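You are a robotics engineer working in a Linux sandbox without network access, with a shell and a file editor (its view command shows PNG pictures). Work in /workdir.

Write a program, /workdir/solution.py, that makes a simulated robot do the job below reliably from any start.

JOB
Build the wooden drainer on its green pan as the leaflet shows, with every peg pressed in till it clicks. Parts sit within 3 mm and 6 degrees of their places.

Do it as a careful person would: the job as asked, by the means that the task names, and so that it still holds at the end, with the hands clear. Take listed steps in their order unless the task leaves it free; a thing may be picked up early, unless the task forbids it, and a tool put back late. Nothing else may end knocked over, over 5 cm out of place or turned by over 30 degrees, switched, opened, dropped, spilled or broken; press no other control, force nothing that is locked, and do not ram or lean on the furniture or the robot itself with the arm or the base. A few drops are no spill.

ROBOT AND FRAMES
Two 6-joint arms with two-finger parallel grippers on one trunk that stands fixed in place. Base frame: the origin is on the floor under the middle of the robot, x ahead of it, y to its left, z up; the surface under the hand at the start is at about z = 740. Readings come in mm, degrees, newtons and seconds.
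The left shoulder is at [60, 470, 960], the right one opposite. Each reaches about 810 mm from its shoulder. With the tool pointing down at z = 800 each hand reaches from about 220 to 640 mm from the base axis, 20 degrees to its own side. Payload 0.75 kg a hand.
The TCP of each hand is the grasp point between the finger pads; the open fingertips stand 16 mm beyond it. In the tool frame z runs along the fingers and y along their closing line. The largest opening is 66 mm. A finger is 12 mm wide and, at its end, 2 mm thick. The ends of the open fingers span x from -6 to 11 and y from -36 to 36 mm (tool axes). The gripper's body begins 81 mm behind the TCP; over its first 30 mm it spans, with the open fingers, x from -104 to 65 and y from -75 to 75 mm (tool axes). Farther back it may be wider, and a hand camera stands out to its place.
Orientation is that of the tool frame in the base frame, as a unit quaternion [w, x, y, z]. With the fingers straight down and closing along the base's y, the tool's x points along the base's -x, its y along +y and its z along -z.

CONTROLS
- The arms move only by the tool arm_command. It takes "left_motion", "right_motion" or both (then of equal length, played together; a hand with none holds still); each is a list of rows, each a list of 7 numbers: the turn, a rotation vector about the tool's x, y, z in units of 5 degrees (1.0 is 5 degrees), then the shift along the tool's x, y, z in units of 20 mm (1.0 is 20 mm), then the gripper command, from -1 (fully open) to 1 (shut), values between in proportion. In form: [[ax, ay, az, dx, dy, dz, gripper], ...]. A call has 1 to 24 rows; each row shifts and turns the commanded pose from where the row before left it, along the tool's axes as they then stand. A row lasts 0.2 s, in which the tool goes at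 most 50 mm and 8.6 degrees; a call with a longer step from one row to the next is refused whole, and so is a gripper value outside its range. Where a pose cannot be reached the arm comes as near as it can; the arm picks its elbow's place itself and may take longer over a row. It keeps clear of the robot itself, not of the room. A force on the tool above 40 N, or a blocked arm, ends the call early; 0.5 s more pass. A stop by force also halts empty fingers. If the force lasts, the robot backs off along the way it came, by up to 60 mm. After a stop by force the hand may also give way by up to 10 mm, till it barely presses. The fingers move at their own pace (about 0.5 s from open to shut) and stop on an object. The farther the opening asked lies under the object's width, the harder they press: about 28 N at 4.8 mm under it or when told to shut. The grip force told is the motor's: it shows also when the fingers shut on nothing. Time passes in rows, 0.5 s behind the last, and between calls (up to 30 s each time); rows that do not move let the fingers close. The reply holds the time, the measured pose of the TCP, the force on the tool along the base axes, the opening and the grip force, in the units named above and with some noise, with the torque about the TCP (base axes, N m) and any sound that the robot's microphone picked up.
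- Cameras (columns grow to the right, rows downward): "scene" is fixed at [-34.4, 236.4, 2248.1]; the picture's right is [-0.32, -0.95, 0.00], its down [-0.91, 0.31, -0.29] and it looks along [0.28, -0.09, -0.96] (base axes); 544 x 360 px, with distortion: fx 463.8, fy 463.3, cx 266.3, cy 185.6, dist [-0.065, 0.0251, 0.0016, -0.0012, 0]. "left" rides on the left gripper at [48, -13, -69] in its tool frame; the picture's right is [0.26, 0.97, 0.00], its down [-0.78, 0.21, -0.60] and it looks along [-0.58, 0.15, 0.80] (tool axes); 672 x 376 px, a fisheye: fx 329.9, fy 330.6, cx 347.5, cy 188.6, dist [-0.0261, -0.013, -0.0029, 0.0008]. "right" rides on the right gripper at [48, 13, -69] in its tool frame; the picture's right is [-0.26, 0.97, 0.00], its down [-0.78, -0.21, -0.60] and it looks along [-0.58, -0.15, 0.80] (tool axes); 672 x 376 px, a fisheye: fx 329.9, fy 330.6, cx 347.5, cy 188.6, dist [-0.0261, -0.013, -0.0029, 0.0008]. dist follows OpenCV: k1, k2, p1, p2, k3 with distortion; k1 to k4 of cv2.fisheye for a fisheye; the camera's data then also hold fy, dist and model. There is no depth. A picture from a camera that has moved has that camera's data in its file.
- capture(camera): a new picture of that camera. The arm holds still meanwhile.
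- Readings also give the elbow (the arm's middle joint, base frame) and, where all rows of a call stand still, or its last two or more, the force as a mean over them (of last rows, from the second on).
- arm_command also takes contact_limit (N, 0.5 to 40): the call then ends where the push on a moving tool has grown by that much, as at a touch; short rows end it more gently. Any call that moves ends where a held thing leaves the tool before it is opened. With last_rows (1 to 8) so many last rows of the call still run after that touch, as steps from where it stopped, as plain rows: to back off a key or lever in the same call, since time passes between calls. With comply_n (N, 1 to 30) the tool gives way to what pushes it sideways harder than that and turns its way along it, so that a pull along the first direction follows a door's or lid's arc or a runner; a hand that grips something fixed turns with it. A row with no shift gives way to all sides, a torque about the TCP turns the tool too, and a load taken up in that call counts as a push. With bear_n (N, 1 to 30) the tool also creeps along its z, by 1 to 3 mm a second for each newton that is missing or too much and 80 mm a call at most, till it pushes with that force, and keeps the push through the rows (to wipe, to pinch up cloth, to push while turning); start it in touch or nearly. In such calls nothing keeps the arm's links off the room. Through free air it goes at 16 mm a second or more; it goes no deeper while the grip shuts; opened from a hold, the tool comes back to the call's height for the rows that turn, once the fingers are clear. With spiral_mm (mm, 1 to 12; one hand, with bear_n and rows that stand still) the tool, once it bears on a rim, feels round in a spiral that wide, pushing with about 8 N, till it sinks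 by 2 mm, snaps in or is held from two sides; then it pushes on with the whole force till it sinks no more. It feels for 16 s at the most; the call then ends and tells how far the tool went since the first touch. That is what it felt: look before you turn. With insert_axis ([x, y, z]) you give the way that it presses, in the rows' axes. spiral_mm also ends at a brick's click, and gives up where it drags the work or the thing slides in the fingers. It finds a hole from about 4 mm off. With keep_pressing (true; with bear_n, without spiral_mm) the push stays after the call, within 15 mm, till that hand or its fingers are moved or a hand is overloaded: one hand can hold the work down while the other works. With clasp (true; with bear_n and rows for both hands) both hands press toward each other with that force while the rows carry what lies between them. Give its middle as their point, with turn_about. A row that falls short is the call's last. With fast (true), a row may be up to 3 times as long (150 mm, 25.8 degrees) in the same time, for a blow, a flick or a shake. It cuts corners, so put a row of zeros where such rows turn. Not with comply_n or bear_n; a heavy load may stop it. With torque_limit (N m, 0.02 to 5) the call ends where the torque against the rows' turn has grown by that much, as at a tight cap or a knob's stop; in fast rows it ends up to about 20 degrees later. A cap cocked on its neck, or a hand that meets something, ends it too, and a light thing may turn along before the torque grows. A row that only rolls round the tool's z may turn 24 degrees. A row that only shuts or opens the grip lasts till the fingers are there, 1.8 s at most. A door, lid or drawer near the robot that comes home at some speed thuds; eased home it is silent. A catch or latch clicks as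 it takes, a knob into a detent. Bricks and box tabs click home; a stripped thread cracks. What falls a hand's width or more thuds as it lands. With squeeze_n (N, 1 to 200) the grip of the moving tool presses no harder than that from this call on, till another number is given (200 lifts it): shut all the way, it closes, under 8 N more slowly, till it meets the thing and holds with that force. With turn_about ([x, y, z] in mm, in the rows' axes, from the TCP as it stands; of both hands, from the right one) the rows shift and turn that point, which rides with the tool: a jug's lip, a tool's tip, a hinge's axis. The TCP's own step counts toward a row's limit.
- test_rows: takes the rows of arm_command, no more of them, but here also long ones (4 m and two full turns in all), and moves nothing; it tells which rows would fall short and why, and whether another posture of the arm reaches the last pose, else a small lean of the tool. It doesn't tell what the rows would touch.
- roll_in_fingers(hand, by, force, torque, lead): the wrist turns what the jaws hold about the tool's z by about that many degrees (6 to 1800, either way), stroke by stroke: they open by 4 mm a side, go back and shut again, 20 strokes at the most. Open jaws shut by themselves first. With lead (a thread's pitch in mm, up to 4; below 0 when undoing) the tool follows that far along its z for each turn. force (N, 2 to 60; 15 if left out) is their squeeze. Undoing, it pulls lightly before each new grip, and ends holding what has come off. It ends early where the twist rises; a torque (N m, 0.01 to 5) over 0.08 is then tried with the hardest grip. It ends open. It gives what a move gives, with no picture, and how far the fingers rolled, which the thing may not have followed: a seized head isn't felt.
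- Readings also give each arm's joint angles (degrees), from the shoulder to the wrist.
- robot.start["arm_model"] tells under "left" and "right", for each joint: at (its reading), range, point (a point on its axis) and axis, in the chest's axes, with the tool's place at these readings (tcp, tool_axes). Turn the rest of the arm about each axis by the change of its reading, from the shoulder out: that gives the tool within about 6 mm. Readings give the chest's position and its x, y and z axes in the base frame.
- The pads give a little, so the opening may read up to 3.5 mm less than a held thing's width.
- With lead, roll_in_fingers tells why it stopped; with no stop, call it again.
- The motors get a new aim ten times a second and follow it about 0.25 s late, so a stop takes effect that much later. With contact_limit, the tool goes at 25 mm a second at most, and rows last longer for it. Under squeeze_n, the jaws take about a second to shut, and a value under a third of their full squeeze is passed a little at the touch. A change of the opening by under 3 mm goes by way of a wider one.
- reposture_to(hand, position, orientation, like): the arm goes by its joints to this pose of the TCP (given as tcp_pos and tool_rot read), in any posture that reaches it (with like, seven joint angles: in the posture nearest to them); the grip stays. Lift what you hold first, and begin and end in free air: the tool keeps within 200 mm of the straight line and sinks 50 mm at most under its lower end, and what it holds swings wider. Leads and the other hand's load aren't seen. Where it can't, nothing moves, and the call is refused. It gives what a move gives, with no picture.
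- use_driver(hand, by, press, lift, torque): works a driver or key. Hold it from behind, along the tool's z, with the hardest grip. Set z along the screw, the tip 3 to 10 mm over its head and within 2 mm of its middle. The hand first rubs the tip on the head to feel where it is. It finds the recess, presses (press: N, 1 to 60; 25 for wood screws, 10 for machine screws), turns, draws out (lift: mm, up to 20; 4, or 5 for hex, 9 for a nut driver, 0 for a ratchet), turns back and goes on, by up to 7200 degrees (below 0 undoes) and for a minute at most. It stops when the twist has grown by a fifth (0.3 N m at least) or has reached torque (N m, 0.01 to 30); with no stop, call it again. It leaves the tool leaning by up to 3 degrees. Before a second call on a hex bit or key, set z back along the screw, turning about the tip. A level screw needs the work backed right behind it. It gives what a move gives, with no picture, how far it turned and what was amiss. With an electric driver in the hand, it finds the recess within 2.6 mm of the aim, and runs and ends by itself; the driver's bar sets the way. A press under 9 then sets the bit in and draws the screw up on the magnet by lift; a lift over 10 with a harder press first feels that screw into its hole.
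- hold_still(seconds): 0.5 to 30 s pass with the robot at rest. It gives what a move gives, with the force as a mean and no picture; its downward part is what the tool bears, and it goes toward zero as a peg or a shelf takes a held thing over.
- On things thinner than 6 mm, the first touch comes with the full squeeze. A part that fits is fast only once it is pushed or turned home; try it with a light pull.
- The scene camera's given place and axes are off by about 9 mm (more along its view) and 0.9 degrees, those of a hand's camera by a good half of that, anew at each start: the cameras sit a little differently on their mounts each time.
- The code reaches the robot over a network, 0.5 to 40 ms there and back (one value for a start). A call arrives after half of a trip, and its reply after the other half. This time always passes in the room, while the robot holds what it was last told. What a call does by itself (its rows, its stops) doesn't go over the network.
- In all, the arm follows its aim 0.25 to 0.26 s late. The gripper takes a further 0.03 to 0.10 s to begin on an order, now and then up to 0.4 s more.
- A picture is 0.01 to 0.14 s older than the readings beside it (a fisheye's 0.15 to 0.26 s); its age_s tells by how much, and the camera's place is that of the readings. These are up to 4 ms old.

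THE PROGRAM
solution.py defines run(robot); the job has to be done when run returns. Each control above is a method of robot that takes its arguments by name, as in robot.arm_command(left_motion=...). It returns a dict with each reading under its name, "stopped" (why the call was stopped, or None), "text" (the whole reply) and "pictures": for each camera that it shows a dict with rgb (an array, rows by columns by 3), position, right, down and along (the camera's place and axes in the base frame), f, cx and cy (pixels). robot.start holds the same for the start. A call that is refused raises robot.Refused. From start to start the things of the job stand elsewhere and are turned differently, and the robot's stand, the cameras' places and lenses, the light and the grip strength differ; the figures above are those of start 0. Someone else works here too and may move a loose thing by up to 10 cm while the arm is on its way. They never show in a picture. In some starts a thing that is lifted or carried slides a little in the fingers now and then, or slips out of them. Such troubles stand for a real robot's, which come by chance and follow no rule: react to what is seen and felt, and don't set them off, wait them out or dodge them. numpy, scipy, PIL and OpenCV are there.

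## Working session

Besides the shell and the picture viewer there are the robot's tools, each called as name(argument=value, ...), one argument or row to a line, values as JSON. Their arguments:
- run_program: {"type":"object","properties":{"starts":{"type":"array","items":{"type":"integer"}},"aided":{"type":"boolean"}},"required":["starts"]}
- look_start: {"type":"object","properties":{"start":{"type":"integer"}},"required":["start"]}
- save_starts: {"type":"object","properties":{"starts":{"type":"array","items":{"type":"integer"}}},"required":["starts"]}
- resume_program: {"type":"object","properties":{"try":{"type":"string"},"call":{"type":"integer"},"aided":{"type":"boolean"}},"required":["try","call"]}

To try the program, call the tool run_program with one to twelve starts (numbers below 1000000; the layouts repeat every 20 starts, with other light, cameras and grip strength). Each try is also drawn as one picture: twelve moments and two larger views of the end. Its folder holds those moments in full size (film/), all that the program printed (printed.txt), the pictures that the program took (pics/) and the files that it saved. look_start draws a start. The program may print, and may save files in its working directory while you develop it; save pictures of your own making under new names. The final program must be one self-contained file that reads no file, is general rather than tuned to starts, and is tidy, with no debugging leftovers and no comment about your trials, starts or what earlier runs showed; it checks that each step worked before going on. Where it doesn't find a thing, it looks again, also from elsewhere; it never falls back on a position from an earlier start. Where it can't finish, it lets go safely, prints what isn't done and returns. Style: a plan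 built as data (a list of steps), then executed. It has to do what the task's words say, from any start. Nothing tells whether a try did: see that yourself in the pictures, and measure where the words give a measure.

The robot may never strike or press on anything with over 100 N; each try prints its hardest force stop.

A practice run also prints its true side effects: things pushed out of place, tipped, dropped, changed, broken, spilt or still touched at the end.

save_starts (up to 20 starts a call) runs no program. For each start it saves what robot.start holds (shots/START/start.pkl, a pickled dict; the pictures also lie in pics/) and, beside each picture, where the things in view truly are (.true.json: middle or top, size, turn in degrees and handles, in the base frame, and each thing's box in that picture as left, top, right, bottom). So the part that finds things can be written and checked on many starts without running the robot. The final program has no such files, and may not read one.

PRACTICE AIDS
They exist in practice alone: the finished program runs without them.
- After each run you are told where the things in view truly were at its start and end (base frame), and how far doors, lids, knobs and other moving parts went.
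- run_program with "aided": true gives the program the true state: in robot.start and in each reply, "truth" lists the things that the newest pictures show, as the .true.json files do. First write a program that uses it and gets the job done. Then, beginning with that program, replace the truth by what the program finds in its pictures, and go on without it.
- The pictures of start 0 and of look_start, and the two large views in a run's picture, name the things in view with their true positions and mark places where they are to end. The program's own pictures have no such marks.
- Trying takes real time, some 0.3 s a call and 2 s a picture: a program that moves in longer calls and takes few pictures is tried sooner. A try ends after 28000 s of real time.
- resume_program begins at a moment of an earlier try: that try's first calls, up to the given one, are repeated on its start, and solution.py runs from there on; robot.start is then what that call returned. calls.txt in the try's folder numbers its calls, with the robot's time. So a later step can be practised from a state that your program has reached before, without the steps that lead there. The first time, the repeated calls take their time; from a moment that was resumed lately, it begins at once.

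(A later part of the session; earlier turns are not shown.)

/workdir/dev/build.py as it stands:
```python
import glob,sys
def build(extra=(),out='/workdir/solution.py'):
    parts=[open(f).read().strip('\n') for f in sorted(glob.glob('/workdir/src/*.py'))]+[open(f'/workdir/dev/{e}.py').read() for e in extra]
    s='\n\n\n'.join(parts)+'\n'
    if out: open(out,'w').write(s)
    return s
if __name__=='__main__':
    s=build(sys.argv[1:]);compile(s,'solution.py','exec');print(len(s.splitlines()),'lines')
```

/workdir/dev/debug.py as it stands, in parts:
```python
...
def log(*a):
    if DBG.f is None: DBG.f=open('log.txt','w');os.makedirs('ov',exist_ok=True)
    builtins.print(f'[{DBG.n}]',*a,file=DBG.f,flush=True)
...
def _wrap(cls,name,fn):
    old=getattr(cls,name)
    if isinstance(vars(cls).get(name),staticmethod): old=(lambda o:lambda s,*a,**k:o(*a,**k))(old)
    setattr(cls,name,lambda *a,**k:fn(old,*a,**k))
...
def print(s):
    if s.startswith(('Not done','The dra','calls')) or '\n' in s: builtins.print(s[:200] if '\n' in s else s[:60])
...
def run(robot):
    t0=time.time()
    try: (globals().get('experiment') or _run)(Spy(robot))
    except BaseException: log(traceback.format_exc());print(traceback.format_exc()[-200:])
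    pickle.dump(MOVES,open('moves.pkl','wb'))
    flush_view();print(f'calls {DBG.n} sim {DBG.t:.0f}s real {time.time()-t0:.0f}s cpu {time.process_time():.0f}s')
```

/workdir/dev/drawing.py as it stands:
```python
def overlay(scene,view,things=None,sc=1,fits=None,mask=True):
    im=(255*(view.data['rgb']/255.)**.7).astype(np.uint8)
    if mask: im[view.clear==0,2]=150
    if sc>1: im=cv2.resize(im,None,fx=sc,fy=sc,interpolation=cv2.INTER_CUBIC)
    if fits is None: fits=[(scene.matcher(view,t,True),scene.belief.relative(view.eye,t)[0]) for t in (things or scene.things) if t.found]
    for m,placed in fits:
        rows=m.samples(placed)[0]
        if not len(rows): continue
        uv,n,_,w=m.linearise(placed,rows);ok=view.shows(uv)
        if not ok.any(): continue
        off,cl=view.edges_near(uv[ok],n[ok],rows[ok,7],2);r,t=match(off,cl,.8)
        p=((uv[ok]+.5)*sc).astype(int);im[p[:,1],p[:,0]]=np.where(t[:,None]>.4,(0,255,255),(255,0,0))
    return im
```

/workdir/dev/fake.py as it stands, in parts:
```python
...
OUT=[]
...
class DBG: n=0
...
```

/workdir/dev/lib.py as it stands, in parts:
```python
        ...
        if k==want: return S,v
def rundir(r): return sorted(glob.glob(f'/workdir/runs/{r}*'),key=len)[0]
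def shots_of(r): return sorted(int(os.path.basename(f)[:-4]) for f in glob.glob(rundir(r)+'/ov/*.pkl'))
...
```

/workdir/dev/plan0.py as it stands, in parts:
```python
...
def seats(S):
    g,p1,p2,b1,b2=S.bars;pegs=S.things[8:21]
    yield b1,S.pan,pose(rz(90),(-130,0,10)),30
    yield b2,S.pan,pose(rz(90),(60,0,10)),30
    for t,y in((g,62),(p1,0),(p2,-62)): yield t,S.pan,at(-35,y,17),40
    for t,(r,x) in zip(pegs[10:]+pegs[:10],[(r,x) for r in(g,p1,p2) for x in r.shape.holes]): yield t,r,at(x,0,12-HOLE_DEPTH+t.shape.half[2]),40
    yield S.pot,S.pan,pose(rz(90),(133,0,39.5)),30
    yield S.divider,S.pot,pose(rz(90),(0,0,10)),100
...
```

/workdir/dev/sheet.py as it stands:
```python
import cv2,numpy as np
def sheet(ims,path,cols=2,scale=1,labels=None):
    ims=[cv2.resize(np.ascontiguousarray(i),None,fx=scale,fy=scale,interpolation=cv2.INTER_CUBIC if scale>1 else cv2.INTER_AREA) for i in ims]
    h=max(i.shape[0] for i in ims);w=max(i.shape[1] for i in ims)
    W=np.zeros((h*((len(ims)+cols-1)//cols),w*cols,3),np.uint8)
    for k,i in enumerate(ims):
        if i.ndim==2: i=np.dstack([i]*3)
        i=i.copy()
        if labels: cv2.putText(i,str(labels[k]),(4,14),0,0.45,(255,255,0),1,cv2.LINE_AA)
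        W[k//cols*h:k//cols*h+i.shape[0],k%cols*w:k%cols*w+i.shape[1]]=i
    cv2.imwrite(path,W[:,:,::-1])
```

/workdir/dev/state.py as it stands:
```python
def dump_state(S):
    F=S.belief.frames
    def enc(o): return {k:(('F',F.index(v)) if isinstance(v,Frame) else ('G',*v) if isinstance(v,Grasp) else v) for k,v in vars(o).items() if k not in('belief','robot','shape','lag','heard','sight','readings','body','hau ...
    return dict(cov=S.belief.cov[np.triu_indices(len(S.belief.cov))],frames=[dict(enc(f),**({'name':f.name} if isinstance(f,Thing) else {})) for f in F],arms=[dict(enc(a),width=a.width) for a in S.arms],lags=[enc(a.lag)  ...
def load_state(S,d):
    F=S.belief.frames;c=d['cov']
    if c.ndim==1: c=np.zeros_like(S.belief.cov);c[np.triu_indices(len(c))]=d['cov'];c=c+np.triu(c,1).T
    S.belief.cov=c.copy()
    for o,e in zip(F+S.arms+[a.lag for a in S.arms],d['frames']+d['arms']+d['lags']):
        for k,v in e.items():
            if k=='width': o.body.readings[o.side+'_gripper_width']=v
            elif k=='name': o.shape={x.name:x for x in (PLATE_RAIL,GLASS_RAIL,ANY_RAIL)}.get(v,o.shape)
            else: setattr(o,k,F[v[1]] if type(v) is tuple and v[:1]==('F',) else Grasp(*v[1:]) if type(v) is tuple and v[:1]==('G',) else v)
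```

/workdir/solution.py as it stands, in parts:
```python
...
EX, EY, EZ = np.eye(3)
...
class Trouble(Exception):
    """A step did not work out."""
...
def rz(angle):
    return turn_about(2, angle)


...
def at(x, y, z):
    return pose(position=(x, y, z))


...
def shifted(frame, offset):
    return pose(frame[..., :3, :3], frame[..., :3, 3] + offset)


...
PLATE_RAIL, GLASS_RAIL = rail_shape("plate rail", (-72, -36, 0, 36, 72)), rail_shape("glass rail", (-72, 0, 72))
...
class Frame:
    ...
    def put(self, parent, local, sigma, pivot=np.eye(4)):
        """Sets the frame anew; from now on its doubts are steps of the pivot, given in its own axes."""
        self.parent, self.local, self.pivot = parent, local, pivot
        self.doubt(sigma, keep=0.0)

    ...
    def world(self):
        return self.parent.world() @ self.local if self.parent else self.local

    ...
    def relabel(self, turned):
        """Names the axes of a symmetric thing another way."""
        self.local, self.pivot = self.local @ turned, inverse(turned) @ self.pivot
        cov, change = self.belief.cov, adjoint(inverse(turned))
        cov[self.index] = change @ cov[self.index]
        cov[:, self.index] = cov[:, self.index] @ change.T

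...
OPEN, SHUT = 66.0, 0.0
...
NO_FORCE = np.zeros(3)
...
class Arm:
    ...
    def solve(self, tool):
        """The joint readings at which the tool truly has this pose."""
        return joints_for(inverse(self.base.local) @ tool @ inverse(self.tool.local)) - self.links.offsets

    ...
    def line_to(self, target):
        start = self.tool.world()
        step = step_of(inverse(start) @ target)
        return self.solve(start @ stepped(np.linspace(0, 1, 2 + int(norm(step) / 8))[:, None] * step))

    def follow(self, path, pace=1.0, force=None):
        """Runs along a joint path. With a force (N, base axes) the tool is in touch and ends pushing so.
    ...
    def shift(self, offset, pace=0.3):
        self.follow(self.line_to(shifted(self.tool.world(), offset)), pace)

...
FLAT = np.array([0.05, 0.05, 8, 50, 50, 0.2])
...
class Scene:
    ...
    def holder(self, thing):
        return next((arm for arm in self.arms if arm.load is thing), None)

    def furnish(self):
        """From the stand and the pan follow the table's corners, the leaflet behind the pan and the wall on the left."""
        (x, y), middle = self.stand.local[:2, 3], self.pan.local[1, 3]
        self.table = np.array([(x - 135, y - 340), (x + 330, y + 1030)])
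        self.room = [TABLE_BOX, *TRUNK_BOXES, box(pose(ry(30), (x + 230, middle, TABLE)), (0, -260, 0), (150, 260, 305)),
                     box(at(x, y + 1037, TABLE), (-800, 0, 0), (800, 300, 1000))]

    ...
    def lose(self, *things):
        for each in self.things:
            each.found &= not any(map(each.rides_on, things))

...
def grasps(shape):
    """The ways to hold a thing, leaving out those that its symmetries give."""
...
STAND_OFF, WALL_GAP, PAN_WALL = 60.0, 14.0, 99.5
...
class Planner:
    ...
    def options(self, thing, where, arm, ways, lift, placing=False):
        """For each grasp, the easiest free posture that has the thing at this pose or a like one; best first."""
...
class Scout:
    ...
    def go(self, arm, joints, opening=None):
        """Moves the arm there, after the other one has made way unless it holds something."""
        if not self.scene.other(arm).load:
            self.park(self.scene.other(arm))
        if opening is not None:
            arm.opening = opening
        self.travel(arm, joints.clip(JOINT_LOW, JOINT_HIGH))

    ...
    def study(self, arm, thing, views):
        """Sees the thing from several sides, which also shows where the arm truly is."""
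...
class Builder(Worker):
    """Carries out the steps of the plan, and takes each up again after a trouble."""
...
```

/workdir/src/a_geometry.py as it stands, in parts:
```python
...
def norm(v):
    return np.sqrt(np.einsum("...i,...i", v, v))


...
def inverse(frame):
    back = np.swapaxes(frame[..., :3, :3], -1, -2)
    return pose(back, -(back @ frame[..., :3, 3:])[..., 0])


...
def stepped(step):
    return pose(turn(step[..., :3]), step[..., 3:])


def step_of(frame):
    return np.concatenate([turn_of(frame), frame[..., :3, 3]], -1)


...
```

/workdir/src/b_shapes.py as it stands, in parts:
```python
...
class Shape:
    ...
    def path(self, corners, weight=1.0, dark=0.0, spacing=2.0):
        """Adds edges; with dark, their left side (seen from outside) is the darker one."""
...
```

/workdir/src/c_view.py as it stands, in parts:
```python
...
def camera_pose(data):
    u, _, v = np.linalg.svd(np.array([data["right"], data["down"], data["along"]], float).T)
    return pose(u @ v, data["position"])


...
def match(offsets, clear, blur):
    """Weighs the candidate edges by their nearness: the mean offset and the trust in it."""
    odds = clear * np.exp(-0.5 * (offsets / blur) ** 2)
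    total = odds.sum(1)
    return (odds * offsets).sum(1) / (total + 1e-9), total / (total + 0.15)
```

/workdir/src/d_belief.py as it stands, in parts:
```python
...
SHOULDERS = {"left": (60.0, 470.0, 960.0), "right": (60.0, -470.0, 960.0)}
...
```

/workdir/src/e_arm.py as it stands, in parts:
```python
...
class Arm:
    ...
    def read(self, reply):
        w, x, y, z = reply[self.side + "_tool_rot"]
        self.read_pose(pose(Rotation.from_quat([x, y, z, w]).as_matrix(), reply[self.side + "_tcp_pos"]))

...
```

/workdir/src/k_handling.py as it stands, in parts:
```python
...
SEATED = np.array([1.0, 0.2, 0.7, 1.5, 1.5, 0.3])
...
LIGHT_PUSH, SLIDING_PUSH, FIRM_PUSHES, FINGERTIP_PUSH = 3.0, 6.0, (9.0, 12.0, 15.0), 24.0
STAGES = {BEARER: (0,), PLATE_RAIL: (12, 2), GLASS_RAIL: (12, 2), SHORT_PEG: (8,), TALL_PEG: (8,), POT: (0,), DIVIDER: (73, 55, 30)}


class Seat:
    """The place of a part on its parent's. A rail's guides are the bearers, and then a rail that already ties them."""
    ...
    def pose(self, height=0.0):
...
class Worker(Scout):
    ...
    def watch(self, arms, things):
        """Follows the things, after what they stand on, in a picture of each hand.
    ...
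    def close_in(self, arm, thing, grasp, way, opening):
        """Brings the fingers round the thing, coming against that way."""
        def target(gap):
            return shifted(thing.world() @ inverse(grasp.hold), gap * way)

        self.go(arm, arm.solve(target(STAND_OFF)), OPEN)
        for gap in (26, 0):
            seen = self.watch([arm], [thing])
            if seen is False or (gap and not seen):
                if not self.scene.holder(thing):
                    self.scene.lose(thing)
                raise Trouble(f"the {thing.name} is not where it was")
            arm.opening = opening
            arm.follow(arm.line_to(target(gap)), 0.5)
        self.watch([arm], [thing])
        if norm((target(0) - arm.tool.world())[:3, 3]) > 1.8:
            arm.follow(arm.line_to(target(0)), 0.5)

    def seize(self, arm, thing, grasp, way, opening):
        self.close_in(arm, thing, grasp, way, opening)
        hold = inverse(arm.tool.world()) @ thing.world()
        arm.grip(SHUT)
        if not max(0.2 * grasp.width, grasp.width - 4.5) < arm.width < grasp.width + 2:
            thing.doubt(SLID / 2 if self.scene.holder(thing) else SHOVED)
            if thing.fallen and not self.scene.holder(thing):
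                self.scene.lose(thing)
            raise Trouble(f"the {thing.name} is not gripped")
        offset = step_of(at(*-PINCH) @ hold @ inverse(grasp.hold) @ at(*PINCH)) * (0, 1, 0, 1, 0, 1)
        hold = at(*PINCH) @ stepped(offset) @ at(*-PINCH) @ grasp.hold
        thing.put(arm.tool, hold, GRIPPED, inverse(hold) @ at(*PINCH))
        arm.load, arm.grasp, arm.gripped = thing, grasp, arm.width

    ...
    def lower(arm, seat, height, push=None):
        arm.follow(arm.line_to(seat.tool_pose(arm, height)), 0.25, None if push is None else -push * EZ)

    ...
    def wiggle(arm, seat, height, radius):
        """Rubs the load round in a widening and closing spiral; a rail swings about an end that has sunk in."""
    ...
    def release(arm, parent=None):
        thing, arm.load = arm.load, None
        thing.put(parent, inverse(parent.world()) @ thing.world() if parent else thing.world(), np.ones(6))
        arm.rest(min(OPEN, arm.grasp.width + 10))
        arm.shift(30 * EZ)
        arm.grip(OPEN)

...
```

```bash
cd /workdir && cat > dev/replay.py <<'E'
# replay.py RUN_startN LASTPIC : feeds the saved pictures of a clean run to the debug build
exec(open('/workdir/dev/lib.py').read())
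RUN,LAST=sys.argv[1],int(sys.argv[2]);D=f'/workdir/runs/{RUN}'
num=lambda f:int(os.path.basename(f).split('_')[0])
def load(f):
    d={k:np.array(v) if isinstance(v,list) else v for k,v in json.load(open(f[:-3]+'json')).items()};d['rgb']=cv2.imread(f)[:,:,::-1].copy();return d
class Replay:
    class Refused(Exception): pass
    def __init__(s):
        s.start=pickle.load(open(f"/workdir/shots/{RUN.split('start')[1]}/start.pkl",'rb'));s.T={};s.w={};s.seen={}
        s.P=[f for f in sorted(glob.glob(D+'/pics/*.png'),key=num) if 0<num(f)<=LAST]
        for k in SHOULDERS:
            w,x,y,z=s.start[k+'_tool_rot'];s.T[k]=pose(Rotation.from_quat([x,y,z,w]).as_matrix(),s.start[k+'_tcp_pos']);s.w[k]=66
        s.mount={k:inverse(s.T[k])@camera_pose(s.start['pictures'][k]) for k in SHOULDERS}
    def arm_command(s,**kw):
        r={'stopped':None,'text':'','time_s':0}
        for k in SHOULDERS:
            for row in kw.get(k+'_motion',[]): s.T[k]=s.T[k]@stepped(np.array(row[:6])*(5,5,5,20,20,20));s.w[k]=max((1-row[6])*33,16.5)
            T=s.T[k]
            for f in [f for f in s.P[:2] if k in os.path.basename(f)][:1]:
                N=camera_pose(load(f))@inverse(s.mount[k]);e=step_of(inverse(T)@N)
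                if norm(e[:3])<5 and norm(e[3:])<30: T=N
            r[k+'_tool_rot']=np.roll(Rotation.from_matrix(T[:3,:3]).as_quat(),1);r[k+'_tcp_pos']=T[:3,3];r[k+'_gripper_width']=s.w[k];r[k+'_contact_force']=0;r[k+'_grip_force']=0
        return r
    def capture(s,camera):
        if not s.P: raise KeyboardInterrupt('end')
        f=s.P.pop(0);log('PIC',os.path.basename(f))
        if camera not in os.path.basename(f): raise KeyboardInterrupt('diverged '+camera)
        return {'pictures':{camera:load(f)},'text':''}
exec(open('/workdir/dev/debug.py').read())
def _face(old,s,point,distance,arms=None,*a,**k):
    side='left' if 'left' in R.P[0] else 'right';return old(s,point,distance,[getattr(s.scene,side)],*a,**k)
_wrap(Scout,'face',_face)
R=Replay();out=f'/workdir/runs/9{RUN[1:]}';os.makedirs(out+'/pics',exist_ok=True)
for f in glob.glob(out+'/pics/*')+glob.glob(out+'/ov/*'): os.remove(f)
allp=list(R.P);os.chdir(out);run(R)
for f in allp[:len(glob.glob('ov/*'))]: os.symlink(f,out+'/pics/'+os.path.basename(f))
E
sed -i 's#/workdir/runs/9{RUN\[1:\]}#/workdir/data/replay/{RUN}#' dev/replay.py
sed -i "s#^def rundir(r): return sorted(glob.glob(f'/workdir/runs/{r}\*'),key=len)\[0\]#def rundir(r): return sorted(glob.glob(f'/workdir/data/replay/{r[1:]}*' if r[0]=='R' else f'/workdir/runs/{r}*'),key=len)[0]#" dev/lib.py
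time timeout 500 python dev/replay.py 040_start139 179; grep -v "mov\|say" data/replay/040_start139/log.txt | cut -c1-130 | tail -150
```

```text
ile "<string>", line 16, in f
  File "/workdir/dev/replay.py", line 26, in capture
    if not s.P: raise KeyboardInterrupt('end')
                ^^^^^^^^^^^^^^^^^^^^^^^^^^^^^^
KeyboardInterrupt: end

calls 150 sim 0s real 63s cpu 106s
[19]    saw pan sc0.69 sh0.70 [455. 110. 745.] -95 3
[22] PIC 029_left.png
[22] STEP mark out the table
[22] STEP measure the pan
[22] find pan t=0
[22] study left pan 3.0 t=0
[24] PIC 032_left.png
[24]    trk L pan True sc75 [ 0.   0.   0.  -0.1 -0.5 -0. ]
[26] PIC 034_left.png
[26]    trk L pan True sc76 [ 0.   0.  -0.1 -0.   0.5  0. ]
[31] PIC 042_left.png
[31]    trk L pan True sc71 [-0.   0.  -0.1 -1.4 -1.   0. ]
[31] study right pan 2.0 t=0
[35] PIC 048_right.png
[35]    trk R pan True sc68 [ 0.   0.  -0.2  0.4 -1.1 -0. ]
[37] PIC 050_right.png
[37]    trk R pan True sc67 [ 0.   0.   0.   0.3 -0.  -0. ]
[37] STEP find the pot
[37] find pot t=0
[39] PIC 053_scene.png
[39]    saw pot sc0.89 sh1.00 [ 686. -343.  785.] 132 2
[39]    saw pot sc0.60 sh0.95 [508. 547. 787.] 5 0
[39]    saw pot sc0.59 sh0.94 [ 538. -231.  784.] 150 1
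[41] PIC 056_right.png
[41]    saw pot sc0.70 sh0.86 [ 596. -308.  787.] 132 4
[45] PIC 061_right.png
[45] STEP find the bearers ands
[45] find rail,rail,rail,bearer,bearer t=0
[48] PIC 065_scene.png
[48]    saw rail sc0.54 sh0.98 [ 288. -444.  756.] 91 89
[48]    saw rail sc0.52 sh1.00 [279.  90. 757.] 91 89
[50] PIC 067_right.png
[52] PIC 070_right.png
[52]    saw bearer sc0.50 sh1.00 [ 247. -463.  754.] 90 175
[52]    saw bearer sc0.47 sh1.00 [ 323. -542.  753.] 0 178
[54] PIC 072_right.png
[57] PIC 076_left.png
[57]    saw rail sc0.54 sh0.98 [ 288. -444.  756.] 91 89
[57]    saw rail sc0.52 sh1.00 [279.  90. 757.] 91 89
[60] PIC 080_right.png
[62] PIC 082_right.png
[62]    saw bearer sc0.52 sh1.00 [ 247. -463.  755.] 90 175
[62]    saw bearer sc0.45 sh0.99 [ 322. -542.  757.] 0 177
[64] PIC 085_right.png
[67] PIC 088_left.png
[70] PIC 092_right.png
[72] PIC 094_right.png
[74] PIC 097_right.png
[76] PIC 099_right.png
[76]    saw bearer sc0.46 sh0.92 [249. -51. 757.] 89 178
[78] PIC 102_right.png
[81] PIC 105_right.png
[84] PIC 109_right.png
[84]    saw bearer sc0.54 sh0.82 [548.  -6. 762.] 86 179
[87] PIC 112_left.png
[90] PIC 116_right.png
[90]    saw bearer sc0.50 sh0.92 [ 340. -554.  762.] 179 167
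[92] PIC 118_right.png
[95] PIC 122_right.png
[98] PIC 125_right.png
[101] PIC 129_left.png
[104] PIC 132_right.png
[108] PIC 137_left.png
[111] PIC 141_left.png
[113] PIC 143_left.png
[113]    saw bearer sc0.78 sh1.00 [384. 340. 759.] 9 1
[113]    saw bearer sc0.57 sh1.00 [452. 442. 770.] 8 180
[115] PIC 145_left.png
[117] PIC 147_left.png
[117]    saw rail sc0.82 sh0.76 [491. 451. 758.] 8 0
[117]    saw bearer sc0.79 sh0.93 [529. 418. 759.] 6 1
[120] PIC 151_left.png
[122] PIC 153_left.png
[125] PIC 156_left.png
[125]    saw rail sc0.83 sh0.67 [409. 498. 757.] 6 2
[127] PIC 158_left.png
[127]    saw rail sc0.81 sh1.00 [410. 498. 757.] 6 1
[129] PIC 161_left.png
[131] PIC 163_left.png
[131]    saw rail sc0.84 sh0.89 [553. 670. 750.] 126 1
[133] PIC 165_left.png
[133] STEP tell thes apart
[133] find rail,rail,rail t=0
[133] plate_likeness rail t=0
[136] PIC 168_left.png
[136]    trk L rail True sc85 [ 0.  -0.1  0.  -0.2 -0.1  0.2]
[136] plate_likeness -> 0.8105647762321685
[136] plate_likeness rail t=0
[138] PIC 171_left.png
[138]    trk L rail True sc85 [ 0.  -0.   0.   0.2  0.   0.3]
[138] plate_likeness -> 0.047919304741795565
[138] plate_likeness rail t=0
[140] PIC 173_left.png
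[140]    trk L rail True sc84 [-0.6  0.1  0.  -0.   0.4  1. ]
[140] plate_likeness -> 0.823009931042278
[140] find pan t=0
[140] STEP bearer 1
[140] find pan t=0
[140] find peg stand t=0
[140] find bearer t=0
[140] miss -> [ -1.37  -0.39  14.44 -84.73  91.41   1.07]
[140] pick bearer  t=0
[140] seize left bearer   42.0 t=0
[142] PIC 175_left.png
[142]    trk L bearer True sc84 [ 0.9  0.3  0.  -0.2  0.4  0.7]
[144] PIC 177_left.png
[144]    trk L bearer True sc13 JUMP 49 [ 2.9 -0.2  1.6 13.9 22.1  1. ]
[146] PIC 179_left.png
[146]    trk L bearer True sc34 JUMP 80 [-4.3 -0.9 -2.1 12.1 10.  -3.3]
[148]    width 16.5 0
[150] Traceback (most recent call last):
  File "<string>", line 87, in run
  File "/workdir/src/l_plan.py", line 172, in run
    while plan and builder.carry_out(plan[0]):
                   ~~~~~~~~~~~~~~~~~^^^^^^^^^
  File "<string>", line 27, in <lambda>
  File "<string>", line 74, in _co
  File "/workdir/src/l_plan.py", line 132, in carry_out
    step.action(*step.arguments)
    ~~~~~~~~~~~^^^^^^^^^^^^^^^^^
  File "/workdir/src/l_plan.py", line 54, in fit
    self.advance(seat)
    ~~~~~~~~~~~~^^^^^^
  File "/workdir/src/l_plan.py", line 70, in advance
    self.carry(thing, holder, seat)
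    ~~~~~~~~~~^^^^^^^^^^^^^^^^^^^^^
  File "/workdir/src/l_plan.py", line 79, in carry
    self.pick(thing, way.start)
    ~~~~~~~~~^^^^^^^^^^^^^^^^^^
  File "<string>", line 27, in <lambda>
  File "<string>", line 63, in f
  File "/workdir/src/k_handling.py", line 148, in pick
    self.watch([arm], [thing])
    ~~~~~~~~~~^^^^^^^^^^^^^^^^
  File "/workdir/src/k_handling.py", line 89, in watch
    views = [scene.capture(arm) for arm in arms]
             ~~~~~~~~~~~~~^^^^^
  File "<string>", line 27, in <lambda>
  File "<string>", line 31, in _cap
  File "/workdir/src/g_scene.py", line 96, in capture
    return self.view_of(arm, self.body.call("capture", camera=name)["pictures"][name])
                             ~~~~~~~~~~~~~~^^^^^^^^^^^^^^^^^^^^^^^^
  File "/workdir/src/e_arm.py", line 19, in call
    reply = getattr(self.robot, control)(**arguments)
  File "<string>", line 16, in f
  File "/workdir/dev/replay.py", line 26, in capture
    if not s.P: raise KeyboardInterrupt('end')
                ^^^^^^^^^^^^^^^^^^^^^^^^^^^^^^
KeyboardInterrupt: end

real	1m3.552s
user	1m45.998s
sys	0m0.480s
```

```bash
cd /workdir && cat > dev/jumps.py <<'E'
import glob,re,numpy as np
rows=[]
for f in sorted(glob.glob('/workdir/runs/0[23][0-9]_*/log.txt')):
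    if int(f.split('/')[-2][:3])<23: continue
    L=open(f).read().split('\n');i=0
    for i,l in enumerate(L):
        if re.match(r'\[\d+\] seize',l):
            hand='hand_over' in ' '.join(L[max(0,i-12):i]) and 'pick' not in L[i-1]
            caps={}
            for m in L[i+1:i+40]:
                if 'width' in m or 'TROUBLE' in m: break
                g=re.match(r'\[(\d+)\]\s+trk \w+ (.*?) (True|False|None) sc(\S*)( JUMP \S+)? \[(.*)\]',m)
                if g: caps.setdefault(g[1],[]).append((g[2],g[3],g[4],g[5],np.array(g[6].split(),float)))
            for k,(n,c) in enumerate(caps.items()):
                rows.append((f.split('/')[-2],n,k,hand,c[-1][0],c[-1][1],c[-1][2],c[-1][3],sum(np.linalg.norm(x[4][3:]) for x in c),m[:70]))
for k in (1,2):
  for hand in (False,True):
    R=[r for r in rows if r[2]==k and r[3]==hand];d=np.array([r[8] for r in R]);print(k,hand,len(R),np.percentile(d,(50,90,99)).round(1),[(t,int((d>t).sum())) for t in (4,6,8,12)],'False',sum(r[5]=='False' for r in R))
for r in rows:
    if r[2] and r[8]>6: print(*r[:8],round(r[8],1),r[9])
E
python dev/jumps.py; ls runs/040_start147/pics/*.png | sed 's/.*\///' | sort -n | awk -v n=$(head -432 runs/040_start147/calls.txt | grep -c capture) 'NR>n+3 && NR<=n+45' | tr '\n' ' '
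```

```text
1 False 949 [0.2 0.7 2.1] [(4, 5), (6, 4), (8, 3), (12, 3)] False 2
1 True 628 [0.2 0.6 6.7] [(4, 10), (6, 9), (8, 3), (12, 1)] False 1
2 False 943 [0.1 0.5 8.8] [(4, 12), (6, 11), (8, 10), (12, 5)] False 9
2 True 626 [0.2 0.5 2. ] [(4, 3), (6, 2), (8, 1), (12, 1)] False 0
023_start80 346 1 True tall peg True 52  JUMP 75 8.9 [350]    width 10.9 26.9
023_start80 463 1 True tall peg True 60  JUMP 72 9.1 [467]    width 9.0 26.9
023_start80 1107 1 False divider True 65  JUMP 74 6.8 [1111]    width 3.1 27.2
023_start80 1109 2 False divider True 56  JUMP 76 7.5 [1111]    width 3.1 27.2
023_start83 1021 1 False pot True 9  JUMP 49 16.2 [1024]    width 0.0 17.4
024_start104 125 1 True bearer True 43  JUMP 74 6.8 [127] TROUBLE the right arm was out of reach
024_start94 93 1 False bearer True 27  JUMP 81 43.1 [97]    width 17.2 32.9
026_start105 512 1 True tall peg True 55  JUMP 78 6.6 [516]    width 8.8 23.6
026_start105 577 1 True tall peg True 73 None 6.7 [580]    width 10.7 23.8
026_start99 507 2 True short peg True 44  JUMP 60 13.5 [509]    width 10.5 33.6
029_start115 368 1 True tall peg True 68  JUMP 79 15.2 [372]    width 7.4 25.5
029_start115 370 2 True tall peg True 43  JUMP 74 7.7 [372]    width 7.4 25.5
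034_start125 337 1 True tall peg True 47  JUMP 75 6.9 [341]    width 7.9 30.8
034_start125 417 1 True tall peg True 54  JUMP 73 6.6 [421]    width 8.1 31.1
034_start134 277 1 False plate rail True 14  JUMP 84 54.1 [280]    width 19.2 29.5
035_start120 235 1 True bearer True 63 None 6.8 [239]    width 0.0 20.8
038_start11 106 2 False pot True 18  JUMP 56 11.4 [108]    width 0.0 26.3
038_start11 157 2 False pot True 40  JUMP 64 14.3 [159]    width 0.3 25.6
038_start11 175 2 False pot True 17  JUMP 53 12.2 [177]    width 0.0 25.7
038_start11 201 2 False pot True 18  JUMP 52 12.7 [203]    width 0.2 25.7
038_start11 218 2 False pot True 23  JUMP 50 11.1 [220]    width 0.0 21.8
038_start11 275 2 False pot True 23  JUMP 59 11.4 [277]    width 0.0 22.4
038_start11 297 2 False pot True 31  JUMP 61 10.0 [299]    width 0.0 22.5
038_start7 112 2 False pot True 19  JUMP 50 12.5 [114]    width 0.3 25.8
038_start7 130 2 False pot True 12  JUMP 48 9.7 [132]    width 0.0 25.9
038_start7 179 2 False pot True 16  JUMP 51 13.9 [181]    width 0.0 26.2
479_left.png 480_right.png 482_left.png 483_right.png 485_left.png 486_right.png 488_left.png 489_right.png 491_left.png 492_right.png 496_left.png 497_right.png 501_left.png 503_right.png 506_left.png 507_right.png 511_left.png 512_right.png 516_right.png 518_right.png 520_right.png 526_right.png 528_right.png 531_right.png 533_right.png 538_right.png 540_right.png 542_right.png 544_right.png 549_right.png 551_right.png 553_right.png 555_right.png 558_right.png 560_right.png 563_left.png 565_left.png 567_left.png 571_right.png 572_left.png 575_left.png 577_right.png 
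```

```bash
cd /workdir && python - <<'E'
import cv2,numpy as np,glob
N=[491,496,501,506,511,492,497,503,507,512,516,528,540,551,560]
ims=[]
for n in N:
    f=glob.glob(f'runs/040_start147/pics/{n}_*.png')[0];im=cv2.imread(f)[:,170:500].copy();cv2.putText(im,f.split('/')[-1],(5,15),0,.5,(0,255,255));ims.append(im)
cv2.imwrite('view/a.png',np.vstack([np.hstack(ims[i:i+5]) for i in (0,5,10)]))
E
```

```text
(no output)
```

View /workdir/view/a.png

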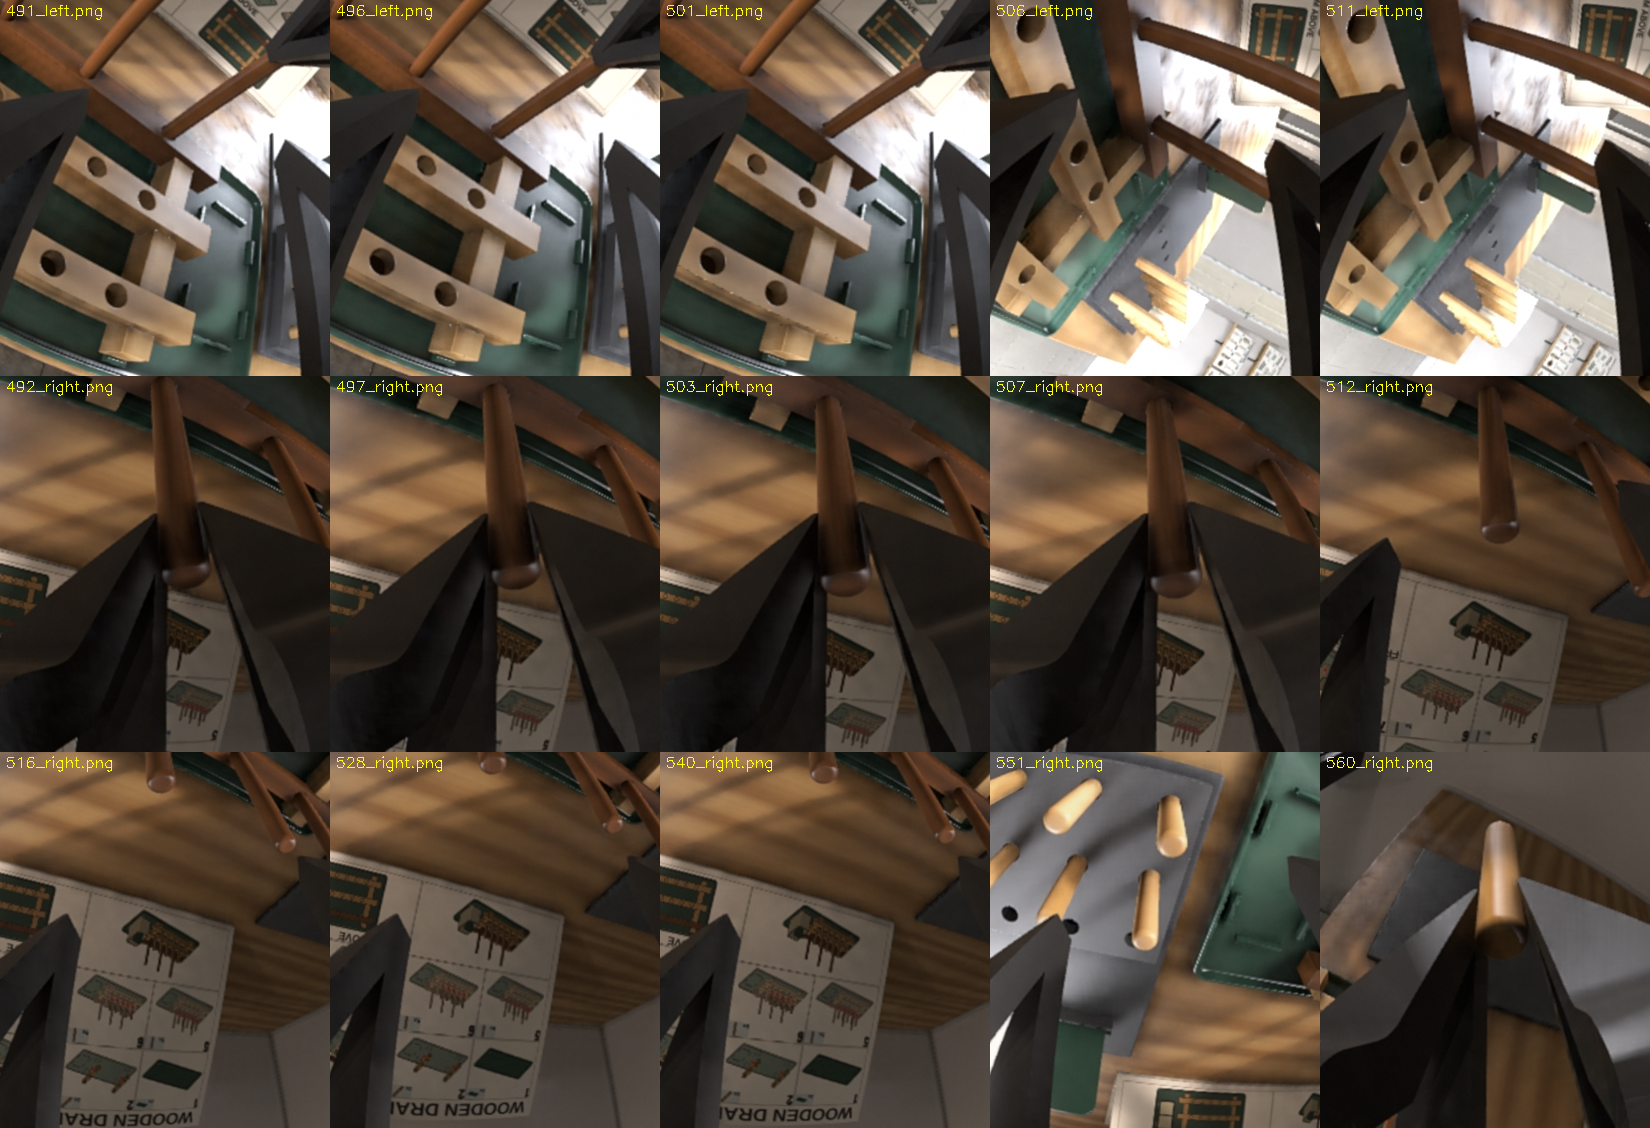

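```bash
cd /workdir && python - <<'E'
p='src/k_handling.py';s=open(p).read()
a=s.index("        self.go(arm, arm.solve(target(STAND_OFF)), OPEN)\n        for gap in (26, 0):");b=s.index("    def seize(")
s=s[:a]+'''        self.go(arm, arm.solve(target(STAND_OFF)), OPEN)
        loose = not self.scene.holder(thing)
        for bad_sights, leeway, gap in APPROACH:
            aimed = target(0)
            if self.watch([arm], [thing]) in bad_sights or (loose and norm((target(0) - aimed)[:3, 3]) > leeway):
                if loose:
                    self.scene.lose(thing)
                raise Trouble(f"the {thing.name} is not where it was")
            arm.opening = opening
            if norm((target(gap) - arm.tool.world())[:3, 3]) > 1.8:
                arm.follow(arm.line_to(target(gap)), 0.5)

'''+s[b:]
s=s.replace('''DIVIDER: (73, 55, 30)}
''','''DIVIDER: (73, 55, 30)}
# For each look on the way to a thing: the answers that break off, how far the thing may have moved, and the gap to go on to.
APPROACH = (((None, False), np.inf, 26), ((False,), 9, 0), ((), 9, 0))
''')
open(p,'w').write(s)
E
cat > dev/x_pull.py <<'E'
def experiment(robot):
    st=dict(robot.hold_still(seconds=.5));pics={};truth=[]
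    for c in ('scene','left','right'):
        r=robot.capture(camera=c);pics.update(r['pictures']);truth+=r['truth']
    robot.start=dict(st,pictures=pics)
    B=Builder(robot);S=B.scene
    pan=[t for t in truth if 'pan' in t['name']][0]
    S.pan.put(None,pose(rz(pan['yaw']),pan['centre']),FLAT/8)
    S.stand.put(None,at(625-157,-248-62,748),FLAT/8);S.pot.put(None,pose(rz(-37),(489,-508,782)),FLAT/8)
    for t,x in zip(S.rails,(GLASS_RAIL,PLATE_RAIL,PLATE_RAIL)): t.shape=x
    for seat in B.seats[:8]:
        seat.thing=t=[t for t in S.things if t.shape is seat.shape and not t.seated][0];t.put(seat.parent.thing,seat.local,SEATED);t.seated=True
    for t in S.things: t.found=True
    S.furnish();arm=S.right;arm.shift(50*EZ);B.study(arm,S.pan,3)
    def tell(w):
        S.capture(arm);T=DBG.last['truth'];builtins.print(w,[(x['name'][:7],x['centre'],x['tilt']) for x in T if 'glass' in x['name'] or 'tall' in x['name']])
    for seat in (B.seats[7],):
        t=seat.thing
        o=min(B.planner.options(t,t.world(),arm,grasps(t.shape),35),key=lambda o:o.cost)
        t.relabel(o.turned);B.seize(arm,t,o.grasp,EZ,26);tell('gripped')
        arm.follow(arm.line_to(shifted(arm.tool.world(),6*EZ)),.1,NO_FORCE);tell('lifted')
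        B.wiggle(arm,seat,6,1.5);tell('wiggled')
        arm.follow(arm.line_to(shifted(arm.tool.world(),8*EZ)),.1,NO_FORCE);tell('lifted')
        B.wiggle(arm,seat,14,1.5);tell('wiggled')
        B.lower(arm,seat,0,9);tell('pushed');builtins.print(S.body.heard_click);B.release(arm,seat.parent.thing);tell('free')
E
cat > /tmp/t.py <<'E'
__name__='x';exec(open('/workdir/dev/fake.py').read());import builtins
exec(open('/workdir/dev/x_pull.py').read())
class R(Fake):
    def hold_still(s,**k): return s.start
    def capture(s,camera): return dict(pictures=s.start['pictures'],truth=[dict(name='pan',centre=[444,15,747],yaw=-89,tilt=0)])
DBG.last={'truth':[]};experiment(R(7));print(OUT)
E
python /tmp/t.py; python dev/fake.py 0 7; python dev/build.py debug x_pull
```

```text
gripped []
lifted []
wiggled []
lifted []
wiggled []
pushed []
True
free []
['r', '25 ']
0 cpu44 t1014 c765 room2 l0 l0 l0 l0 l0 l35 rlrl5 rlrl15 l20 l35 rlrl0 rlrl0 r30 l25 l40 rlrl5 r30 r20 r8 r16 
7 cpu32 t825 c642 room1 slide-110 l0 l32 l0 l16 l0 rlrl5 r35 r25 rlrl0 r30 r25 r15 r10 r30 r20 r15 r5 r0 r0 r16 slide105 
2531 lines
```

resume_program(
  try="040_start147",
  call=471,
  aided=true,
)

```text
start 147: the program ran to its end; ended at 688 s after 4 calls; force stops 0; side effects: none; picture: runs/042_start147/film.png
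truly, at the start (base frame, mm): green drainer pan middle [554.0, 15.0, 747.0], turned -89.0 degrees; notched bearer middle [549.0, 289.0, 761.0], turned 96.0 degrees; notched bearer middle [566.0, 235.0, 761.0], turned 97.0 degrees; plate rail middle [531.0, 484.0, 757.0], turned -170.0 degrees; plate rail middle [548.0, 353.0, 760.0], turned 4.0 degrees; glass rail middle [544.0, 403.0, 760.0], turned 4.0 degrees; cream cutlery pot middle [488.0, -508.0, 782.0], turned -127.0 degrees; green pot divider middle [625.0, -248.0, 798.0], turned -90.0 degrees; short drainer peg middle [420.0, -218.0, 786.0], turned -90.0 degrees; short drainer peg middle [420.0, -264.0, 786.0], turned -90.0 degrees; short drainer peg middle [420.0, -310.0, 786.0], turned -90.0 degrees; short drainer peg middle [420.0, -356.0, 786.0], turned -90.0 degrees; short drainer peg middle [420.0, -402.0, 786.0], turned -90.0 degrees; short drainer peg middle [468.0, -218.0, 786.0], turned -90.0 degrees; short drainer peg middle [468.0, -264.0, 786.0], turned -90.0 degrees; short drainer peg middle [468.0, -310.0, 786.0], turned -90.0 degrees
truly, at the end (base frame, mm): green drainer pan middle [444.0, 6.0, 747.0], turned -89.0 degrees; notched bearer middle [444.0, -54.0, 758.0], turned -90.0 degrees; notched bearer middle [442.0, 136.0, 758.0], turned 90.0 degrees; plate rail middle [381.0, 41.0, 765.0], turned 91.0 degrees; plate rail middle [443.0, 41.0, 765.0], turned -89.0 degrees; glass rail middle [505.0, 41.0, 765.0], turned -89.0 degrees; cream cutlery pot middle [488.0, -508.0, 782.0], turned -127.0 degrees; green pot divider middle [625.0, -248.0, 798.0], turned -90.0 degrees; short drainer peg middle [420.0, -218.0, 786.0], turned -90.0 degrees; short drainer peg middle [420.0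, -264.0, 786.0], turned -90.0 degrees; short drainer peg middle [420.0, -310.0, 786.0], turned -90.0 degrees; short drainer peg middle [420.0, -356.0, 786.0], turned -90.0 degrees; short drainer peg middle [420.0, -402.0, 786.0], turned -90.0 degrees; short drainer peg middle [468.0, -218.0, 786.0], turned -90.0 degrees; short drainer peg middle [468.0, -264.0, 786.0], turned -90.0 degrees; short drainer peg middle [468.0, -310.0, 786.0], turned -90.0 degrees
       ~~~^^^^^^^^^^^^^^^^^^^^^^^
  File "solution.py", line 784, in follow
    raise Trouble(f"the {self.side} arm does not reach that far")
<run_path>.Trouble: the right arm does not reach that far

calls 4 sim 688s real 3s cpu 1s
```

```bash
cd /workdir && sed -i 's/arm.shift(50\*EZ);//' dev/x_pull.py && python dev/build.py debug x_pull
```

```text
2531 lines
```

resume_program(
  try="040_start147",
  call=471,
  aided=true,
)

```text
start 147: the program ran to its end; ended at 746 s after 37 calls; force stops 0; side effects: none; picture: runs/043_start147/film.png
truly, at the start (base frame, mm): green drainer pan middle [554.0, 15.0, 747.0], turned -89.0 degrees; notched bearer middle [549.0, 289.0, 761.0], turned 96.0 degrees; notched bearer middle [566.0, 235.0, 761.0], turned 97.0 degrees; plate rail middle [531.0, 484.0, 757.0], turned -170.0 degrees; plate rail middle [548.0, 353.0, 760.0], turned 4.0 degrees; glass rail middle [544.0, 403.0, 760.0], turned 4.0 degrees; cream cutlery pot middle [488.0, -508.0, 782.0], turned -127.0 degrees; green pot divider middle [625.0, -248.0, 798.0], turned -90.0 degrees; short drainer peg middle [420.0, -218.0, 786.0], turned -90.0 degrees; short drainer peg middle [420.0, -264.0, 786.0], turned -90.0 degrees; short drainer peg middle [420.0, -310.0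, 786.0], turned -90.0 degrees; short drainer peg middle [420.0, -356.0, 786.0], turned -90.0 degrees; short drainer peg middle [420.0, -402.0, 786.0], turned -90.0 degrees; short drainer peg middle [468.0, -218.0, 786.0], turned -90.0 degrees; short drainer peg middle [468.0, -264.0, 786.0], turned -90.0 degrees; short drainer peg middle [468.0, -310.0, 786.0], turned -90.0 degrees
truly, at the end (base frame, mm): green drainer pan middle [444.0, 6.0, 747.0], turned -89.0 degrees; notched bearer middle [444.0, -54.0, 758.0], turned -90.0 degrees; notched bearer middle [442.0, 136.0, 758.0], turned 90.0 degrees; plate rail middle [381.0, 41.0, 765.0], turned 91.0 degrees; plate rail middle [443.0, 41.0, 765.0], turned -89.0 degrees; glass rail middle [505.0, 41.0, 765.0], turned -89.0 degrees; cream cutlery pot middle [488.0, -508.0, 782.0], turned -127.0 degrees; green pot divider middle [625.0, -248.0, 798.0], turned -90.0 degrees; short drainer peg middle [420.0, -218.0, 786.0], turned -90.0 degrees; short drainer peg middle [420.0, -264.0, 786.0], turned -90.0 degrees; short drainer peg middle [420.0, -310.0, 786.0], turned -90.0 degrees; short drainer peg middle [420.0, -356.0, 786.0], turned -90.0 degrees; short drainer peg middle [420.0, -402.0, 786.0], turned -90.0 degrees; short drainer peg middle [468.0, -218.0, 786.0], turned -90.0 degrees; short drainer peg middle [468.0, -264.0, 786.0], turned -90.0 degrees; short drainer peg middle [468.0, -310.0, 786.0], turned -90.0 degrees
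gripped [('glass r', [505.0, 42.0, 765.0], 1)]
lifted [('glass r', [505.0, 42.0, 768.0], 2)]
wiggled [('glass r', [505.0, 41.0, 766.0], 1)]
lifted [('glass r', [506.0, 42.0, 771.0], 3)]
wiggled [('glass r', [505.0, 42.0, 770.0], 3)]
pushed [('glass r', [505.0, 41.0, 765.0], 0)]
False
free [('glass r', [505.0, 41.0, 765.0], 0)]
calls 37 sim 746s real 51s cpu 3s
```

```bash
cd /workdir && sed -i 's/for k in (1,2):/for k in (0,):/; s/if r\[2\] and r\[8\]>6/if r[2]==0 and not r[3] and (r[8]>6 or r[5]!="True")/' dev/jumps.py && python dev/jumps.py | cut -c1-150 | head -90
```

```text
0 False 956 [0.3 1.5 5.5] [(4, 12), (6, 9), (8, 7), (12, 5)] False 7
0 True 629 [0.7 1.8 6.1] [(4, 11), (6, 7), (8, 3), (12, 0)] False 0
023_start70 152 0 False glass rail False 6 None 0.0 [152] TROUBLE the glass rail is not where it was
023_start83 1019 0 False pot True 10  JUMP 49 28.5 [1024]    width 0.0 17.4
023_start83 1029 0 False pot False 41 None 0.0 [1029] TROUBLE the pot is not where it was
024_start93 87 0 False bearer False 7 None 0.0 [87] TROUBLE the bearer is not where it was
024_start94 91 0 False bearer True 71 None 8.7 [97]    width 17.2 32.9
034_start117 81 0 False bearer True 15  JUMP 80 54.8 [86]    width 17.4 33.2
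034_start120 726 0 False bearer True 14  JUMP 63 17.2 [730] TROUBLE the left arm was out of reach
038_start10 94 0 False pot False 20 None 0.0 [94] TROUBLE the pot is not where it was
039_start0 420 0 False plate rail False 14 None 0.0 [420] TROUBLE the plate rail is not where it was
039_start10 247 0 False glass rail False 4 None 0.0 [247] TROUBLE the glass rail is not where it was
039_start11 269 0 False plate rail True 31  JUMP 57 6.2 [274]    width 23.3 32.7
039_start14 85 0 False bearer True 29  JUMP 75 62.9 [91]    width 16.8 33.5
039_start14 140 0 False bearer True 50  JUMP 75 9.6 [146]    width 17.5 33.3
039_start19 525 0 False pot True 59 None 6.3 [530]    width 55.4 25.2
039_start2 275 0 False plate rail True 55  JUMP 70 12.7 [281]    width 23.2 23.8
039_start7 428 0 False pot False 9 None 0.0 [428] TROUBLE the pot is not where it was
```

```bash
cd /workdir && python - <<'E'
p='src/k_handling.py';s=open(p).read()
s=s.replace("for bad_sights, leeway, gap in APPROACH:","for bad_sights, gap in APPROACH:").replace("[:3, 3]) > leeway):","[:3, 3]) > 9):")
s=s.replace('''# For each look on the way to a thing: the answers that break off, how far the thing may have moved, and the gap to go on to.
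APPROACH = (((None, False), np.inf, 26), ((False,), 9, 0), ((), 9, 0))''','''# For each look on the way to a thing: the answers at which to break off, and else the gap to go on to.
APPROACH = (((None, False), 26), ((False,), 0), ((), 0))''')
s=s.replace('''"""Brings the fingers round the thing, coming against that way."""''','''"""Brings the fingers round the thing, coming against that way; a loose one that has moved must be found anew."""''')
open(p,'w').write(s)
E
grep -B8 "peg is not where" runs/02[3-9]_*/log.txt runs/034*/log.txt | cut -c1-160 | head -40; cat runs/027_*/printed.txt runs/037_*/printed.txt runs/040_*/printed.txt | sort | uniq -c | sort -rn | cut -c1-150
```

```text
runs/024_start88/log.txt-[715] hand_over right  t=1011
runs/024_start88/log.txt-[716]    mov r [ 392. -100. 1034.] err [ 0.  -2.8 -2.1] 0.6deg q [ 32.  20.  78.  45.  77. -19.]
runs/024_start88/log.txt-[717]    trk R short peg True sc65 JUMP 75 [-0.2 -1.7  0.1 -4.4 -1.2  2.2]
runs/024_start88/log.txt-[717] seize left short peg   26.0 t=1015
runs/024_start88/log.txt-[718]    mov l [ 362.  -34. 1049.] err [ 7.8  4.3 -7.5] 1.2deg q [-61.  17.  81.   9.  36.  -3.]
runs/024_start88/log.txt-[719]    trk L short peg True sc71 [ 0.5 -2.6 -0.1  2.9  0.7 -3.3]
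runs/024_start88/log.txt-[720]    mov l [ 368.  -62. 1035.] err [ 0.6  0.9 -0.7] 0.3deg
runs/024_start88/log.txt-[721]    trk L short peg False sc44 [-0.  0. -0.  0. -0.  0.]
runs/024_start88/log.txt:[721] TROUBLE the short peg is not where it was
     29 The drainer is built.
     11 fit the pot: not found: pot
      3 fit the pot: the pot has slipped out of the right hand
      2 fit the peg 1 of the front rail: the short peg is not where it was
      2 fit the glass rail: the glass rail is not where it was
      1 fit the peg 5 of the front rail: the right arm was stopped in row 4 (right hand): the force on the tool passed its limit at 40 N (the readings
      1 fit the peg 3 of the middle rail: the short peg is not where it was
      1 fit the peg 3 of the middle rail: no way is found to take the short peg to its place
      1 fit the middle rail: the plate rail has slipped out of the left hand
      1 fit the glass rail: the glass rail has slipped out of the left hand
      1 fit the divider: the divider is not where it was
      1 fit the divider: the divider does not go in
      1 fit the bearer 2: the bearer has slipped out of the left hand
      1 fit the bearer 1: the left arm was stopped in row 5 (left hand): the force on the tool passed its limit at 52 N (the readings are from after t
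      1 fit the bearer 1: the bearer has slipped out of the left hand
      1 find the bearers and rails: not found: rail
      1 The peg 3 of the glass rail is pressed all the way in, but no click was heard.
      1 Not done: fit the pot; fit the divider; have the pan in its place; check the drainer
```

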